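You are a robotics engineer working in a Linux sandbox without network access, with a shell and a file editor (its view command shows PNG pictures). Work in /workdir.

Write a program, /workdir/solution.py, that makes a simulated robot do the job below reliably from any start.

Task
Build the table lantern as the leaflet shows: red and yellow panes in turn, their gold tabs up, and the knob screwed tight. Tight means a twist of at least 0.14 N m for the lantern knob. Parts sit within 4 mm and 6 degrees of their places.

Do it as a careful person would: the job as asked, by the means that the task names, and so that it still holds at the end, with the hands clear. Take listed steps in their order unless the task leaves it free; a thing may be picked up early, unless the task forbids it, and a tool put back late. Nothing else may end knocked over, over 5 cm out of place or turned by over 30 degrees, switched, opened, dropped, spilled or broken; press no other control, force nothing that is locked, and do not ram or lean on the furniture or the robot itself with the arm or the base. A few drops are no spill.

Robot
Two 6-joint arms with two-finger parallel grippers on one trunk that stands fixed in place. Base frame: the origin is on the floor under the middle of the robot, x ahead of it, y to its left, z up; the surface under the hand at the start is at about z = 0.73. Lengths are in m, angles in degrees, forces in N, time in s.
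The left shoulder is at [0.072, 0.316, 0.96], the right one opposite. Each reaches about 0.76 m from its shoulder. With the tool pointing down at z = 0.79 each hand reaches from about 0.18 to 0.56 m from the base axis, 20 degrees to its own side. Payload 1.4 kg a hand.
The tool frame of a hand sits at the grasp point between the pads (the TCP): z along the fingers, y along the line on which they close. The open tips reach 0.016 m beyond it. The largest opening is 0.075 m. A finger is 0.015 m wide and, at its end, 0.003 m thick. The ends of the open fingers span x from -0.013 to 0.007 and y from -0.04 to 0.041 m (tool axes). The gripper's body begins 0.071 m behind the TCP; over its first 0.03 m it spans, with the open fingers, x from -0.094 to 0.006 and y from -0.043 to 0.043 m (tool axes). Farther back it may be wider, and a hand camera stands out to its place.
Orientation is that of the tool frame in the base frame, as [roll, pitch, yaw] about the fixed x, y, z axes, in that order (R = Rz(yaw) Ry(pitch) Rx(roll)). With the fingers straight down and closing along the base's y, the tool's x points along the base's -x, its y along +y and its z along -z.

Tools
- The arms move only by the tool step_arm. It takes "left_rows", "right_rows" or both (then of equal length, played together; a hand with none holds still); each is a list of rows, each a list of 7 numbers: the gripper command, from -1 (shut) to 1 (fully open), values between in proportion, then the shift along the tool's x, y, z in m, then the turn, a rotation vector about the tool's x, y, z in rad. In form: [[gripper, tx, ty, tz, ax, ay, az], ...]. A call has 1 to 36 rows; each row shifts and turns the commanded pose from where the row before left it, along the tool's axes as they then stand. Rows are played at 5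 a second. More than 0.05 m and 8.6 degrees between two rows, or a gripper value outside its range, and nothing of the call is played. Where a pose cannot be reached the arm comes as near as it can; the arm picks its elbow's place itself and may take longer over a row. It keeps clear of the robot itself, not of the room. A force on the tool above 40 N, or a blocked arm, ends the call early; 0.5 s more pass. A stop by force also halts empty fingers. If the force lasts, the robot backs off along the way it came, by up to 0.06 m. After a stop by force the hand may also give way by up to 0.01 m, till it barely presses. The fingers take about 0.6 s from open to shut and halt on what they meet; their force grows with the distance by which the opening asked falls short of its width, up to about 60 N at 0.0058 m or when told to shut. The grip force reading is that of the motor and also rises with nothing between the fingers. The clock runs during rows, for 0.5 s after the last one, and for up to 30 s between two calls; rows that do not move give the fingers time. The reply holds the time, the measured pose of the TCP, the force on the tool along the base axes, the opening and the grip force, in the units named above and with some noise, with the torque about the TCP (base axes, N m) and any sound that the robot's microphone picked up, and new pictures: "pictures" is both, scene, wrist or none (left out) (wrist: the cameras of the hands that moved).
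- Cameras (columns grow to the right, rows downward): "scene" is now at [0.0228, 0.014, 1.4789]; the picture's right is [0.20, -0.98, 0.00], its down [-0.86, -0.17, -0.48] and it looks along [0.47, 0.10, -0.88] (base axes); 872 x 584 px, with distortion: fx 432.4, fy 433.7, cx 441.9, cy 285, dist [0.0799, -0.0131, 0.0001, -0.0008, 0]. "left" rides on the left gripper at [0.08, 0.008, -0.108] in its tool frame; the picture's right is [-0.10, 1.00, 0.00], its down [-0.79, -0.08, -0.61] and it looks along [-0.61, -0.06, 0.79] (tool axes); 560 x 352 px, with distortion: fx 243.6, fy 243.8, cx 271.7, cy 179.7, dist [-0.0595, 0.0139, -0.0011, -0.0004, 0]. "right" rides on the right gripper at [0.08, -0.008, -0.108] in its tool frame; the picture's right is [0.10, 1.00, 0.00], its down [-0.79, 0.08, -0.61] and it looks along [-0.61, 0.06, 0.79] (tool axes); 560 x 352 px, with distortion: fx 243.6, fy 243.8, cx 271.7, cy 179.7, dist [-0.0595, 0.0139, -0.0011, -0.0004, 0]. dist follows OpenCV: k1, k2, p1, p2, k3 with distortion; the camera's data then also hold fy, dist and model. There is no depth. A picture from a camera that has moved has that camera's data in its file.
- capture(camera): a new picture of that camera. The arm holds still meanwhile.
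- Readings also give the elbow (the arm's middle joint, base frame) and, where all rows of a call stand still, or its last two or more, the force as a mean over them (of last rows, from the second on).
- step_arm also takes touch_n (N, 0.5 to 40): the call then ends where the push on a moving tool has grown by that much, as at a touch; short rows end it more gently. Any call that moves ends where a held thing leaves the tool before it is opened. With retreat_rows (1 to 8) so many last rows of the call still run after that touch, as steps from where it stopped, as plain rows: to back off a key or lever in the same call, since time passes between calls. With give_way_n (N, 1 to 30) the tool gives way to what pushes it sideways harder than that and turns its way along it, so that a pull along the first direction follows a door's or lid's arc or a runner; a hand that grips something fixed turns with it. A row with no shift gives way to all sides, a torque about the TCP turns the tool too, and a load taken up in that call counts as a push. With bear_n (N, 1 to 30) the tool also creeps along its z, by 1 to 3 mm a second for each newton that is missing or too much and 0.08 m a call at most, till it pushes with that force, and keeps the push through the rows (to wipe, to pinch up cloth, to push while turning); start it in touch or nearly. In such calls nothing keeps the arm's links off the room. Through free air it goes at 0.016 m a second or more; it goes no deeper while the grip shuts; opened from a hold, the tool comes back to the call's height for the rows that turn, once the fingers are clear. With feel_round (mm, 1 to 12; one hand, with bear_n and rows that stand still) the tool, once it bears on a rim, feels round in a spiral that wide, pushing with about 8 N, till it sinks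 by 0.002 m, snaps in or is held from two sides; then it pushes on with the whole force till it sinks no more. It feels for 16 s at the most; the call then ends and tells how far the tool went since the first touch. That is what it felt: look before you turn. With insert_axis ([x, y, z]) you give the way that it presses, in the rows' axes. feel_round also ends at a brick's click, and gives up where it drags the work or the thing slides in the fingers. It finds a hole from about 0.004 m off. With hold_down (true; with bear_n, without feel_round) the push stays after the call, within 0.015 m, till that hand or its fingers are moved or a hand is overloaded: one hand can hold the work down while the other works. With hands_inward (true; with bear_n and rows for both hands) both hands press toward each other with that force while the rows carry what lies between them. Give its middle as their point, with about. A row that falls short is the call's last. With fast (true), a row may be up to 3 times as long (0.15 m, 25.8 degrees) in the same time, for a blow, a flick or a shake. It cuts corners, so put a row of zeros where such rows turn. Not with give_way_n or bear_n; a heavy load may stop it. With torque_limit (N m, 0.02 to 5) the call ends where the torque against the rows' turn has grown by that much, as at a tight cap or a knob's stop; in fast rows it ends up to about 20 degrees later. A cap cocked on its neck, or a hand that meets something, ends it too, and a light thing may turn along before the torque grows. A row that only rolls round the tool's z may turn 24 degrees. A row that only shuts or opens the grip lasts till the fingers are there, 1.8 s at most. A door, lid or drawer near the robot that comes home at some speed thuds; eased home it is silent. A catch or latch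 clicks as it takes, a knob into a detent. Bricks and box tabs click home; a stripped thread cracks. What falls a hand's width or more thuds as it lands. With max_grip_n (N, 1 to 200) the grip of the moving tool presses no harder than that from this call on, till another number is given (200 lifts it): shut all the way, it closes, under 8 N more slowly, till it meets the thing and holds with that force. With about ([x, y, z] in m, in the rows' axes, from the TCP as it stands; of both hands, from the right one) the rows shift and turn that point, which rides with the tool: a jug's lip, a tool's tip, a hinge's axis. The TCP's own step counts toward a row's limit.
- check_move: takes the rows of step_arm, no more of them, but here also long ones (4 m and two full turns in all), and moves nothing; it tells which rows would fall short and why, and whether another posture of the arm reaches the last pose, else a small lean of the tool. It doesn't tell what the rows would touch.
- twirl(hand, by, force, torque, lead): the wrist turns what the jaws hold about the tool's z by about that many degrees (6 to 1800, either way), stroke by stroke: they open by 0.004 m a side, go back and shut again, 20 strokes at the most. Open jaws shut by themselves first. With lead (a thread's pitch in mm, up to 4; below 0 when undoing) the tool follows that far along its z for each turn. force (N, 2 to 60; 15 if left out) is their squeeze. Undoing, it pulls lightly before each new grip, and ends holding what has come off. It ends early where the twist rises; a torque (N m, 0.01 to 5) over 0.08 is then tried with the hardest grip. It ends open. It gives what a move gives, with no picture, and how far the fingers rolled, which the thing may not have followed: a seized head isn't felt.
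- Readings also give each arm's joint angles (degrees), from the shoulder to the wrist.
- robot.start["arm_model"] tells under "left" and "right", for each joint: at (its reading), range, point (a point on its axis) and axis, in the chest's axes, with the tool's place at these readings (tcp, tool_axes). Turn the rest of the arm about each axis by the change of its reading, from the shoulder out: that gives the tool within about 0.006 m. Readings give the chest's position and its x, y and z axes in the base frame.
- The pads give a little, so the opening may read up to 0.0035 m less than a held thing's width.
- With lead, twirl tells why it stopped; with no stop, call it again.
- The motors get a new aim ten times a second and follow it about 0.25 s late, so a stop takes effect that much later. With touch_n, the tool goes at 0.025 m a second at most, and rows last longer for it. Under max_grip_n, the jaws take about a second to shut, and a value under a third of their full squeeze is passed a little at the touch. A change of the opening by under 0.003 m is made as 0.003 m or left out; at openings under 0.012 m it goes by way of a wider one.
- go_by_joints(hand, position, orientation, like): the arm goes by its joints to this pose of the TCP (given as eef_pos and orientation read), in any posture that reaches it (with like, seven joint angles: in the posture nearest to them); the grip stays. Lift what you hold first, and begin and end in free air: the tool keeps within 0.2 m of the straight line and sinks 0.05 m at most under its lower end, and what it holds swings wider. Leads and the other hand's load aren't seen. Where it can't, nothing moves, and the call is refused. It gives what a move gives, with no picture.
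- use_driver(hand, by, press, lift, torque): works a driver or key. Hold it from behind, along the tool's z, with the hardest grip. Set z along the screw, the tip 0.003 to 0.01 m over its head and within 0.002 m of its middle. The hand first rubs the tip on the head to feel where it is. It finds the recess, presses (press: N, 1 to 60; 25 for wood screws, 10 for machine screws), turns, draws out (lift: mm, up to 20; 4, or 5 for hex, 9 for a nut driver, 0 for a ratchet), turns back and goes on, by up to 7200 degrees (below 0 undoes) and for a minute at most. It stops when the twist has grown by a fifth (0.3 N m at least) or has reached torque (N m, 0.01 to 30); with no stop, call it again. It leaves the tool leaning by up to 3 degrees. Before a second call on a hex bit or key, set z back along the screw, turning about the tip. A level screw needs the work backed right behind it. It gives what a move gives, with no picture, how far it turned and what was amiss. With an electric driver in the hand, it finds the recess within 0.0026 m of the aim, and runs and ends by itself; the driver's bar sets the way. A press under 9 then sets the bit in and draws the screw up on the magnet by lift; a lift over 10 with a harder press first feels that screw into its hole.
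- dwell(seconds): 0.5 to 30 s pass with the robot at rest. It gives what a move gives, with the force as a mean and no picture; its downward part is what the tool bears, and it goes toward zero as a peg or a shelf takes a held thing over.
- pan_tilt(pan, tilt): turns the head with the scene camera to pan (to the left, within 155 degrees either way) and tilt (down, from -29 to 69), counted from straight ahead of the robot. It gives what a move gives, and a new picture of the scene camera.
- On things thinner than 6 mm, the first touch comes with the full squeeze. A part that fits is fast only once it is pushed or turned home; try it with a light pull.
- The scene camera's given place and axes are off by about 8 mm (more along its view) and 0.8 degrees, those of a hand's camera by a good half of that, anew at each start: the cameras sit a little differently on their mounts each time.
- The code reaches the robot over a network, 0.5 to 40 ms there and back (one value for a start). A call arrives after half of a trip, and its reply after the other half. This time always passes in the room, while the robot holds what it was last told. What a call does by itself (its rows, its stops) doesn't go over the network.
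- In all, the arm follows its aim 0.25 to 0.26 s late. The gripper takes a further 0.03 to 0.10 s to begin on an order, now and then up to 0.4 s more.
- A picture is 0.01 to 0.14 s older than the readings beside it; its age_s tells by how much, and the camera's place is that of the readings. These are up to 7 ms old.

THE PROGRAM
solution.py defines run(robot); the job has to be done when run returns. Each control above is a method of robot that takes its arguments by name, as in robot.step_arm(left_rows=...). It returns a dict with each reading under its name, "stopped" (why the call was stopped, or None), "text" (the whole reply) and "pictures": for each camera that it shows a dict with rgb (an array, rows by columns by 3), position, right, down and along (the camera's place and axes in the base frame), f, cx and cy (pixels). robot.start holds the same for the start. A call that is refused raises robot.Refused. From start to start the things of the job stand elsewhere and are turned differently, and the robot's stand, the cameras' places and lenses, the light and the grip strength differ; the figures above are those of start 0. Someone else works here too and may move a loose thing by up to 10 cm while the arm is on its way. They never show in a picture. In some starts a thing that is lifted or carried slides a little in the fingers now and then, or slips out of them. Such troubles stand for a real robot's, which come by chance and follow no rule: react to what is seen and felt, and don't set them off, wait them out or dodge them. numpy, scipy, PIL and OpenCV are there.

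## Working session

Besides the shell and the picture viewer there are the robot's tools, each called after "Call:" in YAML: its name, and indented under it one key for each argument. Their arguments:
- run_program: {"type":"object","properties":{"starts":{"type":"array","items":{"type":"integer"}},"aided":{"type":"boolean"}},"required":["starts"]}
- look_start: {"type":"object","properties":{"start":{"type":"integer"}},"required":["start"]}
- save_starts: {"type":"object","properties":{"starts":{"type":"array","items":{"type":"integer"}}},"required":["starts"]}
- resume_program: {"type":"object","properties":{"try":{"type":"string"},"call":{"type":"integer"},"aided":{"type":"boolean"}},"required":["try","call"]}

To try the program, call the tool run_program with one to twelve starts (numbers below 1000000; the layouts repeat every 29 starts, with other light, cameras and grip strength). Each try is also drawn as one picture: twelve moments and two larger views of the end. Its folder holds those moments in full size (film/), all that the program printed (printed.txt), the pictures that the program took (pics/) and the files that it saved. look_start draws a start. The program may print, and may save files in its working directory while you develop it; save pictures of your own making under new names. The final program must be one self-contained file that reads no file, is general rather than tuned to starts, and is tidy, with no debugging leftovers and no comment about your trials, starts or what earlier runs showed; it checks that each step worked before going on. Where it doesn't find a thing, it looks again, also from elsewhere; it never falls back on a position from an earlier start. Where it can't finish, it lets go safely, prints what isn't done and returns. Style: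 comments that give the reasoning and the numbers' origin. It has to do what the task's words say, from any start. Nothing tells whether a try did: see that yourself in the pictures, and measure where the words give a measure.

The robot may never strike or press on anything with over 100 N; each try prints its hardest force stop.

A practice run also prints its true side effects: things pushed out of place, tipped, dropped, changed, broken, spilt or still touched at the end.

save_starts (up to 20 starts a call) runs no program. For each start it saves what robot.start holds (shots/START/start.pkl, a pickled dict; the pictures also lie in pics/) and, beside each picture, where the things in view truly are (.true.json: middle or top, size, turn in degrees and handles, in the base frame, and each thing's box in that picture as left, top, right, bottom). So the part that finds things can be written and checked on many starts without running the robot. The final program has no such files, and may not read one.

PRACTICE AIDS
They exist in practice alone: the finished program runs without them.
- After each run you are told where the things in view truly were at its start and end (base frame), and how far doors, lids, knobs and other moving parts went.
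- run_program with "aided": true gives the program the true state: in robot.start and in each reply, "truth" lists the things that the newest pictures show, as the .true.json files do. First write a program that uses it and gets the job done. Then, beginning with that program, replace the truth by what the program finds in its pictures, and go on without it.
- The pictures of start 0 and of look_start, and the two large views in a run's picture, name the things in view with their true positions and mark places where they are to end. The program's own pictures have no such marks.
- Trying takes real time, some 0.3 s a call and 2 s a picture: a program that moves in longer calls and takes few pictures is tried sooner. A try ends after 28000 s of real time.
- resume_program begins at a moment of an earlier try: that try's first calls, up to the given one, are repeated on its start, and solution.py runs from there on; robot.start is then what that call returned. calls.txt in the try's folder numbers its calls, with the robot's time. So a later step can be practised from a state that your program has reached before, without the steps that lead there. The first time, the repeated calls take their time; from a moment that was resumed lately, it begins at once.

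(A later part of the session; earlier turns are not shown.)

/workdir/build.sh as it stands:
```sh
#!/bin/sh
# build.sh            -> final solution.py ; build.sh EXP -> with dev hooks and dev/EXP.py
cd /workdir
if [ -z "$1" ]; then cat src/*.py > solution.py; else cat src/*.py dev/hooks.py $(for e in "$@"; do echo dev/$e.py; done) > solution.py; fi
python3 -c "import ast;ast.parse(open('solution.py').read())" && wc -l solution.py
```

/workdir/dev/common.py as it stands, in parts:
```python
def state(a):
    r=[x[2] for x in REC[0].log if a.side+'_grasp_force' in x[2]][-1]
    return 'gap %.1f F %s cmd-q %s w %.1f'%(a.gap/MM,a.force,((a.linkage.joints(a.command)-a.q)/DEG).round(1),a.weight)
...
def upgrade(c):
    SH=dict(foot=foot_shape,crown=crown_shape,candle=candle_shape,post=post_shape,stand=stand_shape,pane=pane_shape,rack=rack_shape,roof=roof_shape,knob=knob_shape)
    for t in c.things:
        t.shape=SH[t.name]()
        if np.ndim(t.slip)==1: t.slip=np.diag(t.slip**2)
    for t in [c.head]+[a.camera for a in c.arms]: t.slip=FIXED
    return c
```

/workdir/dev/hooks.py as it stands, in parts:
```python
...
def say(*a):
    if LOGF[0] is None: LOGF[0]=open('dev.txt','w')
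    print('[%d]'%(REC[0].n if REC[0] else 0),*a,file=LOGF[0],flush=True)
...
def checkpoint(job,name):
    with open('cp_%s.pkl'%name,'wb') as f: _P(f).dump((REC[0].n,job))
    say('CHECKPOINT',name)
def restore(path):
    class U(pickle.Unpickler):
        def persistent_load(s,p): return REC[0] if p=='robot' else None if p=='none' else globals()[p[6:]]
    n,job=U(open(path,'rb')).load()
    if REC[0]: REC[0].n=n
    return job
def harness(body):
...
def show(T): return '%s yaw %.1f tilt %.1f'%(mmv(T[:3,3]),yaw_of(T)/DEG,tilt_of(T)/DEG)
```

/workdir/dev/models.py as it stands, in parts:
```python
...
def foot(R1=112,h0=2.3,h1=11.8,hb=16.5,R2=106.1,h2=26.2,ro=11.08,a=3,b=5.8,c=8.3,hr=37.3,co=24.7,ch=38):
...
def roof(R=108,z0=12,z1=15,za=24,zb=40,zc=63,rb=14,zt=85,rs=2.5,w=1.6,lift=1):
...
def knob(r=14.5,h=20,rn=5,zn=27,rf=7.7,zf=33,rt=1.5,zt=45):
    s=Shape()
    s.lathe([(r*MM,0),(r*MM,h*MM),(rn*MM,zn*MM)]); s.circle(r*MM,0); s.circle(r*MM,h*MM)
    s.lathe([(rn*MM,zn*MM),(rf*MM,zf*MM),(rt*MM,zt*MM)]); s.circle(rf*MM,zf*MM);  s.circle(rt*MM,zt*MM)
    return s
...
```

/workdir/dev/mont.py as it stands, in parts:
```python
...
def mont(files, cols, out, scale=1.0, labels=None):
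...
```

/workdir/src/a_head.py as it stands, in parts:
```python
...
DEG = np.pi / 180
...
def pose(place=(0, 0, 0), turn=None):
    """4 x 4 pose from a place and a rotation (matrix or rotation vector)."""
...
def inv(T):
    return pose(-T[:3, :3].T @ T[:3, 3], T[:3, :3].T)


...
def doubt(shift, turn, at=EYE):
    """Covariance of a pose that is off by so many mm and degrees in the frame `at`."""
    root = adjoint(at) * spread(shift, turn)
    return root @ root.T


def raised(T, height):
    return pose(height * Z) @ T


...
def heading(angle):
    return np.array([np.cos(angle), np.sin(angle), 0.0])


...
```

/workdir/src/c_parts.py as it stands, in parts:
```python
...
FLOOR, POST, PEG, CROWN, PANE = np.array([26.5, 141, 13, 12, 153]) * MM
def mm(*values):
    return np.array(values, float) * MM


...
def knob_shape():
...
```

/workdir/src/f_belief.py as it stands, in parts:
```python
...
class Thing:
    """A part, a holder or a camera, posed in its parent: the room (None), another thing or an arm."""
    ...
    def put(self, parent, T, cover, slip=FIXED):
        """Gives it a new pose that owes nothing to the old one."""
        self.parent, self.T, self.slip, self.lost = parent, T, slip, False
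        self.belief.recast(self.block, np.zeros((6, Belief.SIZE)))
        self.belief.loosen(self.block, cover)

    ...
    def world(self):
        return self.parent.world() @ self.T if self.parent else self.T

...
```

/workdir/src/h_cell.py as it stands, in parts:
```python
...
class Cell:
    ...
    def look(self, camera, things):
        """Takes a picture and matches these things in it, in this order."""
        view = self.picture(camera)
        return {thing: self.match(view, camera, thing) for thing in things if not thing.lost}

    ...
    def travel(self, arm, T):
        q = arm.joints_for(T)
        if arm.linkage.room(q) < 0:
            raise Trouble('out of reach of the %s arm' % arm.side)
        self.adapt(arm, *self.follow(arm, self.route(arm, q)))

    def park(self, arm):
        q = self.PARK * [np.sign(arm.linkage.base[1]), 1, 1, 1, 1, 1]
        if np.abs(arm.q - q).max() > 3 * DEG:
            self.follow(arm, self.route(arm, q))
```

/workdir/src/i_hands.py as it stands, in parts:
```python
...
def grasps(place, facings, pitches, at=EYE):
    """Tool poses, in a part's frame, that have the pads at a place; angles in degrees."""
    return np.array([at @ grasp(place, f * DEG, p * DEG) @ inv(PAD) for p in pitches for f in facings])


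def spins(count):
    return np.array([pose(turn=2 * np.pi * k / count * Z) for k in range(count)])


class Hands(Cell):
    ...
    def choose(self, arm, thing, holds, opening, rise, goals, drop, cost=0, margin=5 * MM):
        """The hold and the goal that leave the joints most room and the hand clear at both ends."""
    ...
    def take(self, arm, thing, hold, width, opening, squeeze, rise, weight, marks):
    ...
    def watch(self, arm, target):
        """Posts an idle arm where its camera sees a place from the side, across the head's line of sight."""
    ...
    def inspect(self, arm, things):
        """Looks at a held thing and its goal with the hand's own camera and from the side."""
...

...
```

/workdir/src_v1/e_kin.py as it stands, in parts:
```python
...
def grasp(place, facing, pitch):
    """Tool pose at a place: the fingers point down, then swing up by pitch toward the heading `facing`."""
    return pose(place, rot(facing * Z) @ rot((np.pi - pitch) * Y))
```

```bash
cd /workdir && cat src/i_hands.py dev/hooks.py dev/aided.py dev/common.py dev/e6.py dev/e3.py dev/e5.py dev/lib.py dev/ov.py dev/fake.py dev/cmp.py
```

```text
# ---------------------------------------------------------------- taking and setting down

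PAD = pose(mm(0, 0, 8))     # the middle of the pads' ends, where they touch first


def grasps(place, facings, pitches, at=EYE):
    """Tool poses, in a part's frame, that have the pads at a place; angles in degrees."""
    return np.array([at @ grasp(place, f * DEG, p * DEG) @ inv(PAD) for p in pitches for f in facings])


def spins(count):
    return np.array([pose(turn=2 * np.pi * k / count * Z) for k in range(count)])


class Hands(Cell):

    def reach(self, arm, tools, heights):
        """The least room to the joints' limits at tool poses raised by each of the heights."""
        rooms = [arm.linkage.room(arm.linkage.joints(inv(arm.shift()) @ raised(tools, h)) - arm.errors[0]) for h in heights]
        return np.min(rooms, axis=0)

    def room_for_hand(self, arm, T, heights, gap, points):
        return min(self.clearance(arm, arm.joints_for(raised(T, h)), points, gap) for h in heights)

    def choose(self, arm, thing, holds, opening, rise, goals, drop, cost=0, margin=5 * MM):
        """The hold and the goal that leave the joints most room and the hand clear at both ends."""
        takes, puts = thing.world() @ holds, goals[:, None] @ holds
        room = np.minimum(self.reach(arm, takes, (0, rise)), self.reach(arm, puts, (0, drop / 2, drop)))
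        # Pitched by more than 30 degrees, the hand's camera no longer sees what lies below the fingers.
        blind = np.maximum(np.arccos(-puts[..., 2, 2].clip(-1, 1)) - 30 * DEG, 0)
        merit = np.where(room > 2 * DEG, np.minimum(room, 15 * DEG) + 0.1 * room - 0.4 * blind - cost, -np.inf)
        points, blocked = self.obstacles(arm, [thing]), {}
        for flat in np.argsort(-merit, axis=None)[:1500]:
            goal, hold = np.unravel_index(flat, merit.shape)
            if merit[goal, hold] == -np.inf:
                break
            if hold not in blocked:
                blocked[hold] = self.room_for_hand(arm, takes[hold], (0, rise / 2, rise), opening, points) < margin
            if not blocked[hold] and self.room_for_hand(arm, puts[goal, hold], (0, drop / 2), opening, points) >= margin:
                return holds[hold], goals[goal], merit[goal, hold]
        raise Trouble('no way to handle the %s with the %s arm' % (thing.name, arm.side))

    def take(self, arm, thing, hold, width, opening, squeeze, rise, weight, marks):
        self.travel(arm, raised(thing.world() @ hold, 0.06))
        self.set_jaws(arm, opening)
        if not self.look(arm.camera, marks + [thing])[thing]:
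            raise Trouble('the %s is not where it was' % thing.name)
        self.line(arm, raised(thing.world() @ hold, 0.025))
        self.look(arm.camera, marks + [thing])
        self.line(arm, thing.world() @ hold, 5 * MM)
        self.settle(arm, thing.world() @ hold, mm((0, -20, 8), (0, 20, 8)), 1.2 * MM)
        self.relax(arm)
        self.set_jaws(arm, 0, max_grip_n=squeeze)
        if abs(arm.gap - width + 1.2 * MM) > 3 * MM:
            raise Trouble('the fingers closed to %.1f mm on the %s' % (arm.gap / MM, thing.name))
        # The pads centre the thing and square it to themselves; it stays free to pivot between them.
        pads = inv(thing.world()) @ arm.world() @ PAD
        thing.pass_to(arm, doubt([.5, 1, .5], [1, 1.5, 1], pads), doubt([3, .5, 3], [1.5, 7, 1.5], pads))
        thing.T[1, 3] -= apply(thing.T @ hold, PAD[:3, 3])[1]
        arm.weight = weight
        self.line(arm, raised(arm.world(), rise), 4 * MM)

    def watch(self, arm, target):
        """Posts an idle arm where its camera sees a place from the side, across the head's line of sight."""
        seen = apply(inv(arm.camera.world()), target)
        if 0.33 < seen[2] < 0.44 and abs(seen[0]) < 0.06 and -0.2 < seen[1] < -0.07 and arm.gap > 0.07:
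            return
        inward, options = -np.sign(arm.linkage.base[1]), []
        for facing, distance, dip in itertools.product(np.arange(50, 131, 10) * DEG, (0.37, 0.4, 0.43), np.array([15, 25, 35]) * DEG):
            sight = np.cos(dip) * heading(inward * facing) - np.sin(dip) * Z
            # The camera sees past the fingers best some 18 degrees off the tool's axis.
            T = grasp(target - distance * sight, inward * facing, 72 * DEG - dip) @ pose(-arm.mount[:3, 3])
            q = arm.joints_for(T)
            if arm.linkage.room(q) > 4 * DEG:
                # The elbow should stay over the robot's own platform, away from the furniture beside it.
                options.append((np.sin(facing) - distance - abs(dip - 25 * DEG) + min(inward * q[0], 0) + min(q[1], 0), q, T))
        points = self.obstacles(arm)
        for _, q, T in sorted(options, key=lambda option: -option[0]):
            if self.clearance(arm, q, points, 0.075) > 35 * MM:
                self.travel(arm, T)
                self.set_jaws(arm, 0.075)
                return
        self.park(arm)

    def inspect(self, arm, things):
        """Looks at a held thing and its goal with the hand's own camera and from the side."""
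        return [self.look(camera, things) for camera in (self.other(arm).camera, arm.camera, self.head)]

    def release(self, arm, thing, opening, base, T, cover, slip, rise):
        arm.weight = 0.0
        self.relax(arm)
        self.set_jaws(arm, opening)
        thing.put(base, T, cover, slip)
        self.line(arm, raised(arm.world(), rise), 5 * MM)

# ======== development hooks (never part of the final program)
import pickle, time, os, sys, traceback
np.set_printoptions(precision=2,suppress=True,linewidth=170)
class Rec:
    def __init__(s,robot): s._r=robot; s.start=robot.start; s.Refused=robot.Refused; s.log=[('start',{},robot.start)]; s.n=0
    def __getattr__(s,name):
        if name.startswith('_'): raise AttributeError(name)
        def call(**kw):
            s.n+=1
            try: r=getattr(s._r,name)(**kw)
            except s.Refused as e: say('REFUSED',name,str(e)[:300]); raise
            s.log.append((name,kw,{**r,'_n':s.n,'pictures':{c:{k:v for k,v in p.items() if k!='rgb'} for c,p in (r.get('pictures') or {}).items()}}))
            if r.get('stopped'): say('   STOPPED',name,r['stopped'])
            if 'sound' in r['text']: say('   SOUND',[l for l in r['text'].split('\n') if 'sound' in l])
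            return r
        return call
REC=[None]; LOGF=[None]; T0=time.time()
def say(*a):
    if LOGF[0] is None: LOGF[0]=open('dev.txt','w')
    print('[%d]'%(REC[0].n if REC[0] else 0),*a,file=LOGF[0],flush=True)
_match=Cell.match; _picture=Cell.picture; OBS=[]
def match(self,view,camera,thing):
    T0,J=self.forecast(camera,thing); D=J@self.belief.cover@J.T; hid=self.hiders(camera,thing); self.fit=None
    r=_match(self,view,camera,thing); f=self.fit
    if f is not None:
        say('   see',camera.name,thing.name,r,'share %.2f len %d b %.2f'%(f.share,f.length,getattr(f,'bias',0)),'step',(f.step/spread(1,1)).round(1),'sd',(np.sqrt(np.diag(D))/spread(1,1)).round(1))
        OBS.append(dict(n=REC[0].n,cam=camera.name,name=thing.name,T0=T0,T=f.pose(),doubt=D,ok=r,share=f.share,camT=camera.world(),slip=thing.slip,
            others=[(t.name,inv(camera.world())@t.world()) for t in self.things if t is not thing and not t.lost],
            arms=[(a.side,a.gap,[inv(camera.world())@T for sh,T in a.bodies()]) for a in self.arms]))
    return r
Cell.match=match
class _P(pickle.Pickler):
    def persistent_id(s,o):
        if isinstance(o,Rec): return 'robot'
        if isinstance(o,type) and globals().get(o.__name__) is o: return 'class:'+o.__name__
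        if isinstance(o,View): return 'none'
def checkpoint(job,name):
    with open('cp_%s.pkl'%name,'wb') as f: _P(f).dump((REC[0].n,job))
    say('CHECKPOINT',name)
def restore(path):
    class U(pickle.Unpickler):
        def persistent_load(s,p): return REC[0] if p=='robot' else None if p=='none' else globals()[p[6:]]
    n,job=U(open(path,'rb')).load()
    if REC[0]: REC[0].n=n
    return job
def harness(body):
    def run(robot):
        REC[0]=Rec(robot); LOGF[0]=None; OBS.clear(); t=time.time(); c=time.process_time()
        try: body(REC[0])
        except Exception: say(traceback.format_exc()); print(traceback.format_exc()[-600:])
        finally:
            say('END real %.0f s, cpu %.0f s'%(time.time()-t,time.process_time()-c))
            pickle.dump(REC[0].log,open('log.pkl','wb')); pickle.dump(OBS,open('obs.pkl','wb'))
    return run
def mmv(v): return (np.asarray(v)/MM).round(1)
def show(T): return '%s yaw %.1f tilt %.1f'%(mmv(T[:3,3]),yaw_of(T)/DEG,tilt_of(T)/DEG)
def from_truth(c,truth):
    def T(t): return pose([*t['centre'][:2],t['foot_top_z'][0]],t['yaw']*DEG*Z)
    def add(name,shape,parent,T,sigma,slip=FIXED):
        t=Thing(c.belief,name,shape); t.put(parent,T,sigma,slip); c.things.append(t); return t
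    g=lambda n:[t for t in truth if n in t['name']]
    rest=doubt([2,2,.15],[.05,.05,1]); slip=doubt([4,4,0],[0,0,3])
    c.foot=add('foot',foot_shape(),None,T(g('foot')[0]),rest,slip); c.crown=add('crown',crown_shape(),None,T(g('crown')[0]),rest,slip)
    c.roof=add('roof',roof_shape(),None,T(g('roof')[0]),rest,slip); c.candle=add('candle',candle_shape(),None,T(g('candle')[0]),doubt([2,2,.15],[.05,.05,0]),doubt([4,4,0],0))
    def mean(L): M=T(L[0]); M[:3,3]=[*np.mean([t['centre'][:2] for t in L],0),TABLE]; return M
    c.stand=add('stand',stand_shape(),None,mean(g('post')),rest,slip); c.rack=add('rack',rack_shape(),None,mean(g('pane')),rest,slip)
    c.posts=[add('post',post_shape(),c.stand,at,doubt([.4,.4,.3],[.5,.5,0])) for at in COLLARS]
    c.panes=[add('pane',pane_shape(),c.rack,at,doubt([1,.5,.3],[1,.3,.5])) for at in BAYS]
    for p in c.panes: p.colour=min(g('pane'),key=lambda t:np.linalg.norm(t['centre'][:2]-p.world()[:2,3]))['name'][0]
def begin(robot):
    c=Hands(robot)
    for a in c.arms:
        c.see_fingers(a,View(robot.start['pictures'][a.side])); say('fingers',c.fit.share,c.fit.step/spread(1,1))
        c.sync(a); say(robot.log[-1][2]['text'][:200].replace('\n',' | '))
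        c.park(a)
    v=c.turn_head(0,58); from_truth(c,robot.log[-1][2]['truth'])
    for t in c.things: c.match(v,c.head,t)
    say('head',step_between(v.read,c.head.T)/spread(1,1))
    return c
def state(a):
    r=[x[2] for x in REC[0].log if a.side+'_grasp_force' in x[2]][-1]
    return 'gap %.1f F %s cmd-q %s w %.1f'%(a.gap/MM,a.force,((a.linkage.joints(a.command)-a.q)/DEG).round(1),a.weight)
def flat(T): return pose([*T[:2,3],TABLE],yaw_of(T)*Z)
O=np.zeros((1,3)); ALL=range(0,360,15)
def off(c,thing,goal):
    D=inv(goal)@thing.world(); return '%s %s'%(mmv(D[:3,3]),(rotvec(D)/DEG).round(1))
def insert(c,a,thing,seat,entry,points,tol,marks,probe=6*MM,tries=4,lift=25*MM):
    tool=lambda h: raised(c.foot.world()@seat,h)@inv(thing.T)
    c.watch(c.other(a),c.foot.world()[:3,3]+0.13*Z)
    c.travel(a,tool(entry+lift)); c.inspect(a,marks+[thing])
    for k in range(tries):
        c.line(a,tool(entry+5*MM),4*MM); c.inspect(a,marks+[thing])
        miss=c.settle(a,tool(entry+3*MM),apply(thing.T,points),tol)
        say('  above',off(c,thing,raised(c.foot.world()@seat,entry)))
        c.line(a,tool(entry-probe),2*MM,free=False)
        say('  probe',off(c,thing,raised(c.foot.world()@seat,entry)),state(a))
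        if (inv(c.foot.world()@seat)@thing.world())[2,3]<entry-0.55*probe: return True
        c.line(a,raised(a.world(),8*MM),3*MM)
    raise Trouble('not in')
def seat_down(c,a,thing,seat,over=2*MM):
    c.line(a,raised(c.foot.world()@seat,-over)@inv(thing.T),2*MM,free=False); say('  seated',off(c,thing,c.foot.world()@seat),state(a))
def placed(c): return [p for p in c.posts if p.parent is c.foot]
def do_post(c,a):
    post=min([p for p in c.posts if p.parent is c.stand],key=lambda p:np.linalg.norm(p.world()[:2,3]-a.linkage.base[:2]))
    free=[S for S in SOCKETS if all(np.linalg.norm(p.T[:2,3]-S[:2,3])>0.02 for p in placed(c))]
    S=max(free,key=lambda S:np.linalg.norm((c.foot.world()@S)[:2,3]-a.linkage.base[:2]))
    hold,goal,m=c.choose(a,post,grasps(mm(0,0,92),ALL,(20,25,30)),0.032,0.04,c.foot.world()@S@pose(FLOOR*Z)@spins(24),0.04)
    c.take(a,post,hold,0.016,0.032,60,0.04,0.3,[c.foot,c.stand]); say('post',state(a))
    rel=inv(c.foot.world())@goal
    insert(c,a,post,rel,0.0135,O,0.7*MM,[c.foot]); seat_down(c,a,post,rel,0)
    c.release(a,post,0.032,c.foot,rel,doubt([.4,.4,.5],[.5,.5,0]),doubt([.3,.3,1],[2.5,2.5,0]),0.06); c.look(c.other(a).camera,[c.foot,post])
def do_crown(c,a):
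    holds=np.vstack([grasps(mm(0,0,10.5),(0,180),(10,20,30),at) for at in SLOTS])
    seat=pose((FLOOR+POST-PEG)*Z)
    hold,goal,m=c.choose(a,c.crown,holds,0.045,0.05,c.foot.world()@seat@spins(6),0.03,margin=0.001); say('merit',m/DEG,show(c.crown.world()@hold),show(goal@hold))
    c.take(a,c.crown,hold,0.022,0.045,60,0.05,0.8,[c.foot,c.roof]); say(state(a))
    rel=inv(c.foot.world())@goal
    insert(c,a,c.crown,rel,0.013,np.array([S[:3,3] for S in SOCKETS]),1.2*MM,[c.foot]+c.posts); seat_down(c,a,c.crown,rel)
    c.inspect(a,[c.foot,c.crown]); say('crown',off(c,c.crown,c.foot.world()@rel))
    c.release(a,c.crown,0.045,c.foot,rel,doubt([1,1,.5],[.3,.3,.5]),doubt([2,2,4],[3,3,2]),0.06); c.inspect(a,[c.foot,c.crown]); say('crown',off(c,c.crown,c.foot.world()@rel))
def upgrade(c):
    SH=dict(foot=foot_shape,crown=crown_shape,candle=candle_shape,post=post_shape,stand=stand_shape,pane=pane_shape,rack=rack_shape,roof=roof_shape,knob=knob_shape)
    for t in c.things:
        t.shape=SH[t.name]()
        if np.ndim(t.slip)==1: t.slip=np.diag(t.slip**2)
    for t in [c.head]+[a.camera for a in c.arms]: t.slip=FIXED
    return c
KINDS=[(grasps(mm(0,0,147),(90,270),range(20,50,5)),0.060,0.072,20),(grasps(mm(0,0,147),(0,180),range(10,45,5)),0.005,0.022,40)]
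def plan_panes(c,a):
    todo=sorted([p for p in c.panes if p.parent is c.rack],key=lambda p:np.linalg.norm(p.world()[:2,3]-a.linkage.base[:2]))
    M=np.zeros((2,6,6))
    for j,(H,*_) in enumerate(KINDS):
      for i,p in enumerate(todo):
        t=c.reach(a,p.world()@H,(0,0.04))
        for k,S in enumerate(SLOTS):
            g=(c.foot.world()@S@pose(FLOOR*Z)@spins(2))[:,None]@H
            M[j,i,k]=np.minimum(t,c.reach(a,g,(0,0.075,0.155))).max()
    J=M.argmax(0); M=M.max(0); say((M/DEG).round(0))
    best=max((q for q in itertools.permutations(range(6)) if len({(p.colour=='f')^(k%2) for p,k in zip(todo,q)})==1),key=lambda q:sorted(M[range(6),q]))
    return list(zip(todo,best,J[range(6),best]))
def do_pane(c,a,p,k,j):
    H,w,op,sq=KINDS[j]; up=pose(6*MM*Z)
    hold,goal,m=c.choose(a,p,H,op,0.035,c.foot.world()@SLOTS[k]@pose(FLOOR*Z)@up@spins(2),0.150,margin=0.001); say('pane',k,j,'merit',m/DEG,show(p.world()@hold),show(goal@hold))
    c.take(a,p,hold,w,op,sq,0.035,0.3,[c.foot,c.rack]); say(state(a))
    rel=inv(c.foot.world())@goal@inv(up); pts=mm((-30,0,0),(30,0,0))
    insert(c,a,p,rel,0.140,pts,0.7*MM,[c.foot,c.crown],lift=14*MM)
    tool=lambda h: raised(c.foot.world()@rel,h)@inv(p.T)
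    c.line(a,tool(0.075),4*MM,free=False); say('  half',off(c,p,c.foot.world()@rel),state(a))
    c.line(a,tool(0.018),4*MM,free=False); c.inspect(a,[c.foot,c.crown,p]); say('  low',off(c,p,c.foot.world()@rel),state(a))
    c.line(a,tool(0.005),2*MM,free=False); say('  in',off(c,p,c.foot.world()@rel),state(a))
    c.release(a,p,op,c.foot,rel,doubt([.7,.5,.5],[.3,.3,.5]),doubt([1,2,6],[2,.3,1]),0.05); c.inspect(a,[c.foot,c.crown,p]); say('  pane',off(c,p,c.foot.world()@rel))
def body(robot):
    c=upgrade(restore('/workdir/runs/011_start27/cp_crown.pkl')); L,R=c.arms; a=L
    for n,(p,k,j) in enumerate(plan_panes(c,a)):
        do_pane(c,a,p,k,j); checkpoint(c,'pane%d'%n)
run=harness(body)
def body(robot):
    c=begin(robot); L,R=c.arms
    f=c.foot.world()[:3,3]
    a=L; h=np.arctan2(*(f-a.linkage.base)[1::-1])
    for dz,dh,p in [(0.24,0,40),(0.2,25,35)]:
        c.travel(a,grasp(f+dz*Z-0.04*heading(h),h+dh*DEG,p*DEG)); c.look(a.camera,c.things[:2])
    goal=pose([0.35,0.06,TABLE],(-92+20)*DEG*Z)
    hold,goal,m=c.choose(L,c.foot,grasps(mm(0,0,37),ALL,(5,15)),0.062,0.02,goal[None],0.02,margin=0.003)
    c.take(L,c.foot,hold,0.0494,0.062,60,0.025,6.0,[c.crown]); say(state(L)); c.inspect(L,c.foot,[c.crown]); say(show(c.foot.world()))
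    c.line(L,raised(goal,0.02)@inv(c.foot.T),5*MM); c.inspect(L,c.foot,[c.crown]); say(state(L),show(c.foot.world()))
    c.line(L,raised(goal,-0.004)@inv(c.foot.T),3*MM,free=False); say(state(L),show(c.foot.world()))
    c.release(L,c.foot,0.062,None,flat(c.foot.world()),spread([3,3,.15],[.05,.05,2]),spread([8,8,0],[0,0,5]),0.08); c.look(L.camera,[c.crown,c.foot]); say('foot',show(c.foot.world()))
    c.park(L); c.look(c.head,c.things[:4])
    checkpoint(c,'foot')
    hold,goal,m=c.choose(a,c.candle,grasps(mm(0,0,55),ALL,(15,25,35)),0.055,0.05,c.foot.world()@pose(FLOOR*Z)@spins(24),0.03)
    c.take(a,c.candle,hold,0.038,0.055,20,0.05,0.6,[c.foot]); say(state(a))
    rel=inv(c.foot.world())@goal
    say('candle down',res(c.lower(a,c.candle,c.foot,rel,0.012,O,0.6*MM,[c.foot])),state(a))
    c.release(a,c.candle,0.055,c.foot,rel,spread([.7,.7,3],[1,1,0]),np.zeros(6),0.06); c.look(a.camera,[c.foot,c.candle]); say('candle',show(c.candle.T))
    checkpoint(c,'candle')
    for k in range(6):
        post,rel=do_post(c,a)
        if k==0:
            T=a.world()
            for z in (0.006,0.012,-0.005,-0.012,-0.02,0.006,0.012,-0.005):
                c.line(a,raised(T,z),2*MM,free=False); say('pull',z,show(inv(c.foot.world()@rel)@post.world()),state(a))
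        c.release(a,post,0.032,c.foot,rel,spread([.7,.7,3],[2,2,0]),np.zeros(6),0.06); c.look(a.camera,[c.foot,post]);c.look(c.head,[c.foot,post]); say('post',show(inv(rel)@post.T))
    c.park(a); c.look(c.head,[c.foot]+c.posts)
    checkpoint(c,'posts')
run=harness(body)
def body(robot):
    c=upgrade(restore('/workdir/runs/008_start27/cp_candle.pkl')); L,R=c.arms; a=L
    c.watch(R,c.foot.world()[:3,3]+0.11*Z); say('watch',R.q/DEG,show(R.world())); c.look(R.camera,[c.foot,c.crown,c.candle])
    for k in range(6): do_post(c,a)
    c.park(R); c.watch(L,c.foot.world()[:3,3]+0.13*Z); say('watch',L.q/DEG,show(L.world())); c.look(c.head,[c.foot]+c.posts)
    checkpoint(c,'posts')
    do_crown(c,R); c.park(R); c.look(c.head,[c.foot,c.crown]); say('crown',show(c.crown.T))
    checkpoint(c,'crown')
run=harness(body)
import sys,pickle,glob,json,os,time
sys.path.insert(0,'/workdir/dev')
SRC=sorted(glob.glob('/workdir/src/*.py'))
for f in SRC: exec(compile(open(f).read(),f,'exec'))
from mont import mont
np.set_printoptions(precision=4,suppress=True,linewidth=190)
def draw(view,items,box=None,s=2,gamma=0.7,flip=False,hiders=(),skin=()):
    img=(255*view.rgb**gamma).astype('uint8')[...,::-1]
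    x0,y0,x1,y1=box if box is not None else (0,0,view.width,view.height); x0=max(int(x0),0);y0=max(int(y0),0);x1=int(x1);y1=int(y1)
    img=cv2.resize(img[y0:y1,x0:x1],None,fx=s,fy=s,interpolation=cv2.INTER_CUBIC)
    def dots(P,c):
        for u in (view.project(P)-[x0,y0]+0.5)*s-0.5: cv2.circle(img,(int(round(u[0]*8)),int(round(u[1]*8))),7 if s>2 else 3,c,-1,cv2.LINE_AA,3)
    for i,(sh,T) in enumerate(items):
        p,t=visible_edges(view,sh,T,[(a,b,-0.0003) for j,(a,b) in enumerate(items) if j!=i]+list(hiders))
        dots(apply(T,p),[(0,255,0),(255,255,0),(255,0,255)][i%3])
    for sh,T in skin:
        P=apply(T,sh.skin); dots(P[P[:,2]>0.03],(0,255,255))
    return img[::-1,::-1].copy() if flip else img
def shot(s): return pickle.load(open(f'/workdir/shots/{s}/start.pkl','rb'))
def shot_truth(s): return json.load(open(glob.glob(f'/workdir/shots/{s}/pics/*scene.true.json')[0]))['things']
# overlay of the observations of a run: python3 dev/ov.py RUN N [scale] -> view/ov.png
import sys; sys.path.insert(0,'/workdir/dev')
from lib import *
SH=dict(foot=foot_shape,crown=crown_shape,candle=candle_shape,post=post_shape,stand=stand_shape,pane=pane_shape,rack=rack_shape,roof=roof_shape,knob=knob_shape)
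def pics_of(run):
    """call number -> picture file stem, in order of the log"""
    log=pickle.load(open(run+'/log.pkl','rb')); files=sorted(glob.glob(run+'/pics/*.png'))
    out={}
    byc={c:[f for f in files if f.endswith('_'+c+'.png') and not os.path.basename(f).startswith('000')] for c in ('left','right','scene')}
    seq={c:[] for c in byc}
    for name,kw,r in log[1:]:
        for c,p in (r.get('pictures') or {}).items(): seq[c].append((r.get('_n'),p))
    for c in byc:
        for (n,p),f in zip(seq[c][::-1],byc[c][::-1]): out[n]=(f,p)
    return out
def view_of(f,p): return View({**p,'rgb':cv2.imread(f)[...,::-1]})
if __name__=='__main__':
    run=glob.glob('/workdir/runs/'+sys.argv[1]+'*')[0]; P=pics_of(run); obs=pickle.load(open(run+'/obs.pkl','rb'))
    ims=[]; s=int(os.environ.get('S',2))
    for n in map(int,sys.argv[2:]):
        v=view_of(*P[n]); items=[(SH[o['name'].split()[-1]](),o['T']) for o in obs if o['n']==n]
        ims.append(draw(v,items,s=s,flip='scene' not in P[n][0]))
    mont(ims,2 if len(ims)>1 else 1,'/workdir/view/ov.png',labels=sys.argv[2:])
# offline: load solution.py with a checkpoint (no robot)
import sys,pickle
G={'__name__':'sol'}
exec(compile(open('/workdir/solution.py').read(),'solution.py','exec'),G); globals().update({k:v for k,v in G.items() if not k.startswith('__')})
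G['say']=print
# compare estimated poses with the truth in an aided run: python3 dev/cmp.py RUN name from to
import sys; sys.path.insert(0,'/workdir/dev')
from lib import *
run=glob.glob('/workdir/runs/'+sys.argv[1]+'*')[0]; name=sys.argv[2]; a,b=int(sys.argv[3]),int(sys.argv[4])
log={r.get('_n'):r for n,kw,r in pickle.load(open(run+'/log.pkl','rb'))[1:]}
H=dict(post=70.5,pane=76.5,crown=6,foot=20,candle=47,roof=49.5,knob=19)[name]
np.set_printoptions(precision=1)
for o in pickle.load(open(run+'/obs.pkl','rb')):
    if o['name']==name and a<=o['n']<=b:
        W=o['camT']@o['T']; m=apply(W,mm(0,0,H)); ts=[t for t in log[o['n']].get('truth',[]) if name in t['name']]
        if not ts: continue
        t=min(ts,key=lambda t:np.linalg.norm(t['centre']-m))
        print(o['n'],o['cam'],o['ok'],'%.2f'%o['share'],'est',m/MM,'lean',W[:2,2]/DEG,'| est-truth',(m-t['centre'])/MM,'tilt',t['tilt'],'z',t['foot_top_z'],'yaw',t['yaw'])
```

```bash
cd /workdir && ls runs/013_start27 runs/013_start27/film && ls runs/013_start27/pics | tail -8 && tail -30 runs/013_start27/dev.txt && tail -5 runs/013_start27/calls.txt
```

```text
runs/013_start27:
calls.txt
cp_pane0.pkl
cp_pane1.pkl
cp_pane2.pkl
cp_pane3.pkl
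cp_pane4.pkl
cp_pane5.pkl
dev.txt
film
film.png
log.pkl
obs.pkl
pics
printed.txt
solution.py

runs/013_start27/film:
00_434s.png
01_477s.png
02_496s.png
03_533s.png
04_559s.png
05_603s.png
06_645s.png
07_666s.png
08_718s.png
09_749s.png
10_778s.png
11_800s.png
494_scene.json
494_scene.png
499_right.json
499_right.png
500_left.json
500_left.png
501_scene.json
501_scene.png
[439]    see right crown True share 0.63 len 784 b -0.16 step [ 0.1  0.  -0.1 -0.  -0.  -0. ] sd [0.3 0.2 0.2 0.1 0.1 0.1]
[439]    see right pane True share 0.80 len 560 b 0.06 step [-0.1 -0.6  0.2 -0.3 -0.2  0.6] sd [1.4 1.2 1.7 0.4 0.5 0.6]
[440]    see left pane True share 0.90 len 684 b 0.30 step [-0.2  0.9 -0.  -0.   0.3  0.2] sd [0.8 0.8 0.6 0.3 0.3 0.4]
[441]    see scene foot True share 0.71 len 1365 b -0.06 step [-0. -0.  0. -0.  0. -0.] sd [0.1 0.1 0.2 0.  0.  0. ]
[441]    see scene crown True share 0.89 len 1077 b 0.02 step [ 0.1  0.   0.  -0.   0.   0. ] sd [0.1 0.1 0.2 0.  0.  0. ]
[441]    see scene pane True share 0.80 len 298 b 0.05 step [-0.7  1.  -0.4  0.7  0.2 -1.1] sd [0.5 0.5 0.4 0.2 0.2 0.3]
[442]   above [-0.1 -0.5  2.6] [-0.1  0.  -0.4]
[443]   probe [-0.7  1.3 -5.4] [-0.1  0.1 -0.1] gap 59.2 F [ 4.5 -2.7  3.1] cmd-q [-0.2 -1.4  2.4 -2.  -0.5 -0.5] w -0.2
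[444]   half [ 0.4  1.8 75. ] [ 0.  -0.  -0.1] gap 59.2 F [ 3.8 -1.9  1.9] cmd-q [-0.1 -1.2  2.1 -1.7 -0.2 -0.3] w -0.2
[446]    see right foot True share 0.56 len 220 b -0.02 step [-0.1  0.1  0.1  0.   0.   0. ] sd [0.4 0.3 0.3 0.1 0.1 0.1]
[446]    see right crown True share 0.61 len 740 b -0.13 step [-0.3 -0.1  0.4  0.   0.   0. ] sd [0.3 0.2 0.2 0.1 0.1 0.1]
[446]    see right pane True share 0.66 len 524 b -0.02 step [-2.1 -4.4  0.5 -1.   0.8  0.5] sd [1.6 1.5 1.9 0.4 0.5 0.7]
[447]    see left crown True share 0.80 len 746 b -0.10 step [-1.8 -0.2  0.2 -0.1  0.2  0.2] sd [0.7 0.7 0.6 0.2 0.2 0.2]
[447]    see left pane True share 0.86 len 614 b 0.31 step [ 3.3  5.1  0.   0.8 -1.1  1. ] sd [0.9 0.8 0.8 0.3 0.4 0.5]
[448]    see scene foot True share 0.71 len 1216 b -0.06 step [ 0. -0.  0. -0.  0.  0.] sd [0.1 0.1 0.2 0.  0.  0. ]
[448]    see scene crown True share 0.84 len 642 b 0.08 step [-1.3 -0.4 -0.3  0.2 -0.1  0.2] sd [0.1 0.1 0.2 0.  0.  0. ]
[448]    see scene pane True share 0.84 len 98 b 0.45 step [-1.  -4.4  0.4 -1.4  0.3 -0.6] sd [0.5 0.9 0.5 0.5 0.2 0.9]
[448]   low [ 0.1 -4.3 20.3] [-1.8  0.2  1. ] gap 59.2 F [0.5 0.7 2.2] cmd-q [ 0.   0.8  1.6 -1.9 -0.4 -0.3] w -0.2
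[449]   in [0.4 0.3 6.2] [ 0.1 -0.   0.1] gap 59.2 F [-0.1 -0.4 -2.1] cmd-q [ 0.3 -0.6  1.5 -1.5  0.3  0.5] w -0.2
[453]    see right foot True share 0.58 len 225 b -0.03 step [ 0.   0.1  0.   0.  -0.  -0. ] sd [0.4 0.3 0.3 0.1 0.1 0.1]
[453]    see right crown True share 0.60 len 855 b -0.10 step [ 0.2  0.3 -0.6 -0.3  0.1  0. ] sd [0.5 0.8 1.7 0.7 0.7 0.3]
[453]    see right pane True share 0.58 len 542 b -0.09 step [ 0.5 -0.2 -0.5 -0.   0.2  0.2] sd [0.8 0.6 0.6 0.3 0.3 0.5]
[454]    see left crown True share 0.83 len 577 b -0.09 step [ 1.3  0.3  1.7  0.2 -0.3 -0.2] sd [0.8 0.8 0.7 0.3 0.2 0.3]
[454]    see left pane True share 0.92 len 367 b 0.20 step [ 0.6  1.  -2.8 -0.5  0.2 -0.2] sd [0.7 0.7 0.6 0.2 0.3 0.4]
[455]    see scene foot True share 0.68 len 1272 b -0.04 step [-0. -0.  0. -0.  0.  0.] sd [0.1 0.1 0.2 0.  0.  0. ]
[455]    see scene crown True share 0.86 len 818 b 0.05 step [ 1.   0.2  0.4  0.  -0.1 -0.1] sd [0.3 0.3 0.4 0.2 0.2 0.2]
[455]    see scene pane True share 0.65 len 108 b 0.09 step [ 0.1  0.3  0.1  0.2 -0.  -0. ] sd [0.6 1.4 0.7 0.7 0.2 0.6]
[455]   pane [ 1.   1.3 -2.7] [-0.4  0.3  0. ]
[455] CHECKPOINT pane5
[455] END real 563 s, cpu 66 s
451 796.0 s step_arm
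452 798.9 s step_arm
453 799.0 s capture
454 799.6 s capture
455 800.2 s capture
```

View /workdir/start0/pics/000_scene.png

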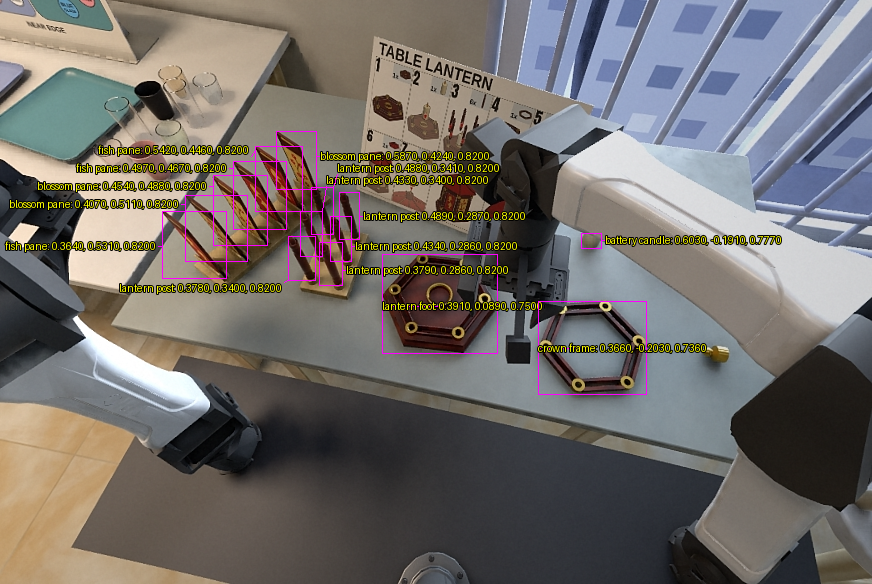

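```bash
cd /workdir
cat > dev/e7.py <<'E'
def body(robot):
    c=upgrade(restore('/workdir/runs/013_start27/cp_pane5.pkl')); L,R=c.arms; a=R
    c.park(L)
    k=Thing(c.belief,'knob',knob_shape()); k.put(None,pose([0.321,-0.304,0.7442],-151*DEG*Z)@pose(turn=90*DEG*Y)@pose(-0.019*Z),doubt([3,3,1],[5,5,10])); c.knob=k
    f=np.array([0.321,-0.304,0.744])
    for h,p,dz in [(0,10,0.05),(60,20,0.05),(-60,15,0.05)]:
        try:
            c.travel(a,grasp(f+dz*Z,h*DEG,p*DEG)); c.look(a.camera,[c.roof,c.foot])
        except Trouble as e: say(e)
    f=c.roof.world()[:3,3]; h=np.arctan2(*(f-a.linkage.base)[1::-1])
    for dz,dh,p,back in [(0.16,0,30,0.04),(0.15,25,35,0.08),(0.06,0,60,0.16),(0.15,-25,35,0.08)]:
        try:
            c.travel(a,grasp(f+dz*Z-back*heading(h+dh*DEG),h+dh*DEG,p*DEG)); c.look(a.camera,[c.foot,c.roof])
        except Trouble as e: say(e)
    c.look(c.head,[c.foot,c.crown,c.roof])
    checkpoint(c,'seen')
    seat=pose((FLOOR+POST-PEG+0.010)*Z)
    hold,goal,m=c.choose(a,c.roof,grasps(mm(0,0,74),ALL,(10,15,20,25,30)),0.05,0.05,c.foot.world()@seat@spins(6),0.04); say('merit',m/DEG,show(c.roof.world()@hold),show(goal@hold))
    c.take(a,c.roof,hold,0.0284,0.05,60,0.05,3,[c.foot]); say(state(a))
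    c.watch(L,c.foot.world()[:3,3]+0.19*Z)
    c.travel(a,raised(goal,0.09)@inv(c.roof.T)); say(state(a)); c.inspect(a,[c.foot,c.crown,c.roof])
    checkpoint(c,'over')
    T=grasp(c.foot.world()[:3,3]+0.18*Z+0.2*Y-0.0*X,-80*DEG,95*DEG)
    try:
        c.travel(L,T); c.look(L.camera,[c.foot,c.crown,c.roof])
    except Trouble as e: say(e)
run=harness(body)
E
./build.sh aided common e7
```

```text
1352 solution.py
```

Call:
resume_program:
  try: "013_start27"
  call: 455
  aided: true

```text
start 27: the program ran to its end; ended at 869 s after 31 calls; force stops 0; side effects: ln roof is still touched; picture: runs/014_start27/film.png
truly, at the start (base frame, m): lantern foot middle [0.399, 0.136, 0.75], turned -92.0 degrees; battery candle middle [0.544, 0.077, 0.777], turned 3.0 degrees; lantern post middle [0.305, 0.367, 0.82], turned -163.0 degrees; lantern post middle [0.358, 0.383, 0.82], turned -163.0 degrees; lantern post middle [0.41, 0.4, 0.82], turned -163.0 degrees; lantern post middle [0.321, 0.315, 0.82], turned -163.0 degrees; lantern post middle [0.374, 0.332, 0.82], turned -163.0 degrees; lantern post middle [0.426, 0.348, 0.82], turned -163.0 degrees; fish pane middle [0.336, 0.507, 0.82], turned -94.0 degrees; blossom pane middle [0.384, 0.504, 0.82], turned -94.0 degrees; fish pane middle [0.483, 0.497, 0.82], turned -94.0 degrees; blossom pane middle [0.436, 0.5, 0.82], turned -94.0 degrees; fish pane middle [0.533, 0.494, 0.82], turned -94.0 degrees; blossom pane middle [0.583, 0.491, 0.82], turned -94.0 degrees; crown frame middle [0.34, -0.144, 0.736], turned -71.0 degrees; lantern roof middle [0.583, -0.159, 0.779], turned -6.0 degrees
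truly, at the end (base frame, m): lantern foot middle [0.351, 0.059, 0.75], turned -72.0 degrees; battery candle middle [0.352, 0.059, 0.803], turned -88.0 degrees; lantern post middle [0.434, 0.041, 0.827], turned 79.0 degrees; lantern post middle [0.408, 0.122, 0.827], turned -133.0 degrees; lantern post middle [0.325, 0.14, 0.827], turned 120.0 degrees; lantern post middle [0.377, -0.022, 0.827], turned -133.0 degrees; lantern post middle [0.294, -0.005, 0.827], turned 154.0 degrees; lantern post middle [0.268, 0.076, 0.827], turned 168.0 degrees; fish pane middle [0.421, 0.083, 0.832], turned 108.0 degrees; blossom pane middle [0.365, 0.131, 0.832], turned 168.0 degrees; fish pane middle [0.334, -0.013, 0.832], turned 168.0 degrees; blossom pane middle [0.281, 0.037, 0.832], turned 108.0 degrees; fish pane middle [0.298, 0.109, 0.832], turned -132.0 degrees; blossom pane middle [0.405, 0.008, 0.832], turned -132.0 degrees; crown frame middle [0.351, 0.058, 0.891], turned -72.0 degrees; lantern roof middle [0.35, 0.06, 1.031], turned 48.0 degrees
```

```bash
cd /workdir && cat runs/014_start27/dev.txt | cut -c1-200; ls runs/014_start27/pics | grep png | tail -20
```

```text
[458]    see right roof True share 0.60 len 152 b 0.33 step [ 2.   1.9  3.8  0.3 -0.5  0. ] sd [1.7 1.8 2.  0.3 0.3 0.3]
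[458]    see right foot True share 0.71 len 411 b 0.06 step [ 1.3 -2.5 -5.  -0.2 -0.8  0.3] sd [0.7 1.3 1.6 0.1 0.3 0.2]
[460]    see right roof True share 0.68 len 411 b 0.50 step [-0.5  3.5  2.6  0.4 -0.2  0.3] sd [1.3 1.4 1.4 0.2 0.2 0.3]
[460]    see right foot True share 0.65 len 356 b 0.03 step [ 6.  -2.7 -0.4 -0.  -0.1 -0.4] sd [0.5 0.8 0.8 0.1 0.1 0.1]
[462]    see right roof True share 0.62 len 455 b 0.45 step [ 1.4 -0.8  0.9 -0.  -0.1 -0. ] sd [1.6 1.5 1.7 0.3 0.3 0.3]
[464]    see right roof True share 0.40 len 1281 b 0.16 step [-5.  -0.8  1.5 -0.   0.3  0.2] sd [1.6 1.5 1.4 0.2 0.3 0.3]
[466]    see right foot True share 0.74 len 694 b -0.02 step [-2.4  3.3 -0.3  0.1 -0.1  0.3] sd [2.2 2.3 1.1 0.2 0.2 0.7]
[466]    see right roof False share 0.40 len 1465 b -0.03 step [ 0.1  0.4  0.6  0.  -0.1  0.2] sd [0.8 0.9 0.7 0.1 0.1 0.2]
[468]    see right foot False share 0.45 len 371 b -0.10 step [ 0.1 -0.1  0.8  0.1  0.1  0.1] sd [1.4 1.8 1.5 0.3 0.2 0.4]
[468]    see right roof True share 0.59 len 1029 b 0.35 step [15.5  7.8  3.7  0.2 -0.4  2. ] sd [1.4 1.3 1.8 0.2 0.3 0.3]
[470]    see right roof False share 0.28 len 1490 b -0.33 step [-7.1 -2.7 -3.9 -0.3  0.7 -0.1] sd [1.7 1.8 1.2 0.2 0.2 0.4]
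[471]    see scene foot True share 0.67 len 1298 b -0.03 step [-2.7  0.6  0.   0.  -0.  -0.1] sd [1.1 1.1 0.2 0.  0.  0.3]
[471]    see scene crown True share 0.89 len 1145 b 0.04 step [ 0.2  0.2  0.   0.  -0.   0. ] sd [0.4 0.4 0.4 0.2 0.2 0.2]
[471]    see scene roof True share 0.84 len 354 b 0.05 step [-11.7  -6.3  -0.   -0.    0.   -1.8] sd [1.3 1.2 0.3 0.1 0.1 0.4]
[471] CHECKPOINT seen
[471] merit 16.89087434030563 [ 582.2 -159.5  811.2] yaw 174.5 tilt 150.0 [347.9  54.9 975.4] yaw -132.3 tilt 150.0
[474]    see right roof True share 0.42 len 1085 b 0.17 step [-3.8 -2.8  0.7 -0.2  0.1 -0.1] sd [1.4 1.5 1.2 0.2 0.2 0.4]
[476]    see right roof False share 0.33 len 1286 b 0.25 step [-2.4  0.1 -0.2  0.2  0.2 -0. ] sd [0.8 0.8 0.7 0.2 0.2 0.2]
[480] gap 28.8 F [-0.4 -0.3 -3.6] cmd-q [-0.1 -1.7 -1.1 -0.7  0.1  0. ] w 2.7
[483] gap 28.8 F [ 2.2  3.1 -0.4] cmd-q [ 0.2 -1.9 -0.3 -0.6 -0.1 -0.3] w 2.3
[484]    see left crown True share 0.69 len 976 b -0.15 step [-0.2 -0.5 -0.3 -0.1  0.   0. ] sd [1.1 1.3 1.  0.2 0.2 0.2]
[484]    see left roof True share 0.51 len 1116 b 0.01 step [-1.8  1.6 -1.1  1.1  0.4 -0.3] sd [2.4 2.2 1.3 1.  1.5 1. ]
[485]    see right roof False share 0.39 len 1353 b -0.19 step [ 0.  -0.1 -0.   0.2 -0.4  0.4] sd [0.8 1.1 0.8 0.3 0.3 0.3]
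[486]    see scene foot True share 0.72 len 1072 b -0.02 step [-0.3 -0.1  0.   0.   0.   0. ] sd [0.3 0.3 0.2 0.  0.  0.1]
[486]    see scene crown True share 0.82 len 558 b 0.08 step [ 0.1  0.   0.  -0.   0.  -0. ] sd [0.2 0.3 0.3 0.1 0.1 0.1]
[486]    see scene roof True share 0.76 len 890 b 0.05 step [-0.7 -0.4 -0.5 -0.2 -0.   0.2] sd [0.7 1.  0.5 0.3 0.2 0.3]
[486] CHECKPOINT over
[486] out of reach of the left arm
[486] END real 61 s, cpu 10 s
510_scene.png
513_right.png
515_right.png
517_right.png
519_right.png
521_right.png
523_right.png
525_right.png
526_scene.png
529_right.png
531_right.png
539_left.png
540_right.png
541_scene.png
```

```bash
cd /workdir && cat dev/mont.py dev/crop.py; python3 - <<'E'
import sys; sys.path.insert(0,'dev')
from mont import mont
import cv2
P='runs/014_start27/pics/'
ims=[cv2.resize(cv2.imread(P+f+'.png')[::-1,::-1],None,fx=1.5,fy=1.5,interpolation=cv2.INTER_CUBIC) for f in ['519_right','521_right','523_right','525_right','539_left','540_right']]
mont(ims,2,'view/a.png')
E
```

```text
import sys, cv2, numpy as np
def mont(files, cols, out, scale=1.0, labels=None):
    ims=[cv2.imread(f) if isinstance(f,str) else f for f in files]
    h=max(i.shape[0] for i in ims); w=max(i.shape[1] for i in ims)
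    rows=(len(ims)+cols-1)//cols
    M=np.zeros((rows*h,cols*w,3),np.uint8)
    for k,i in enumerate(ims):
        r,c=divmod(k,cols); M[r*h:r*h+i.shape[0],c*w:c*w+i.shape[1]]=i
        if labels: cv2.putText(M,str(labels[k]),(c*w+5,r*h+25),0,0.8,(0,255,0),2)
    if scale!=1: M=cv2.resize(M,None,fx=scale,fy=scale,interpolation=cv2.INTER_AREA if scale<1 else cv2.INTER_CUBIC)
    cv2.imwrite(out,M)
if __name__=='__main__':
    mont(sys.argv[4:],int(sys.argv[1]),sys.argv[3],float(sys.argv[2]))
import sys, cv2
f,x0,y0,x1,y1,s,out=sys.argv[1],*map(int,sys.argv[2:6]),float(sys.argv[6]),sys.argv[7]
i=cv2.imread(f)[y0:y1,x0:x1]
cv2.imwrite(out,cv2.resize(i,None,fx=s,fy=s,interpolation=cv2.INTER_CUBIC))
```

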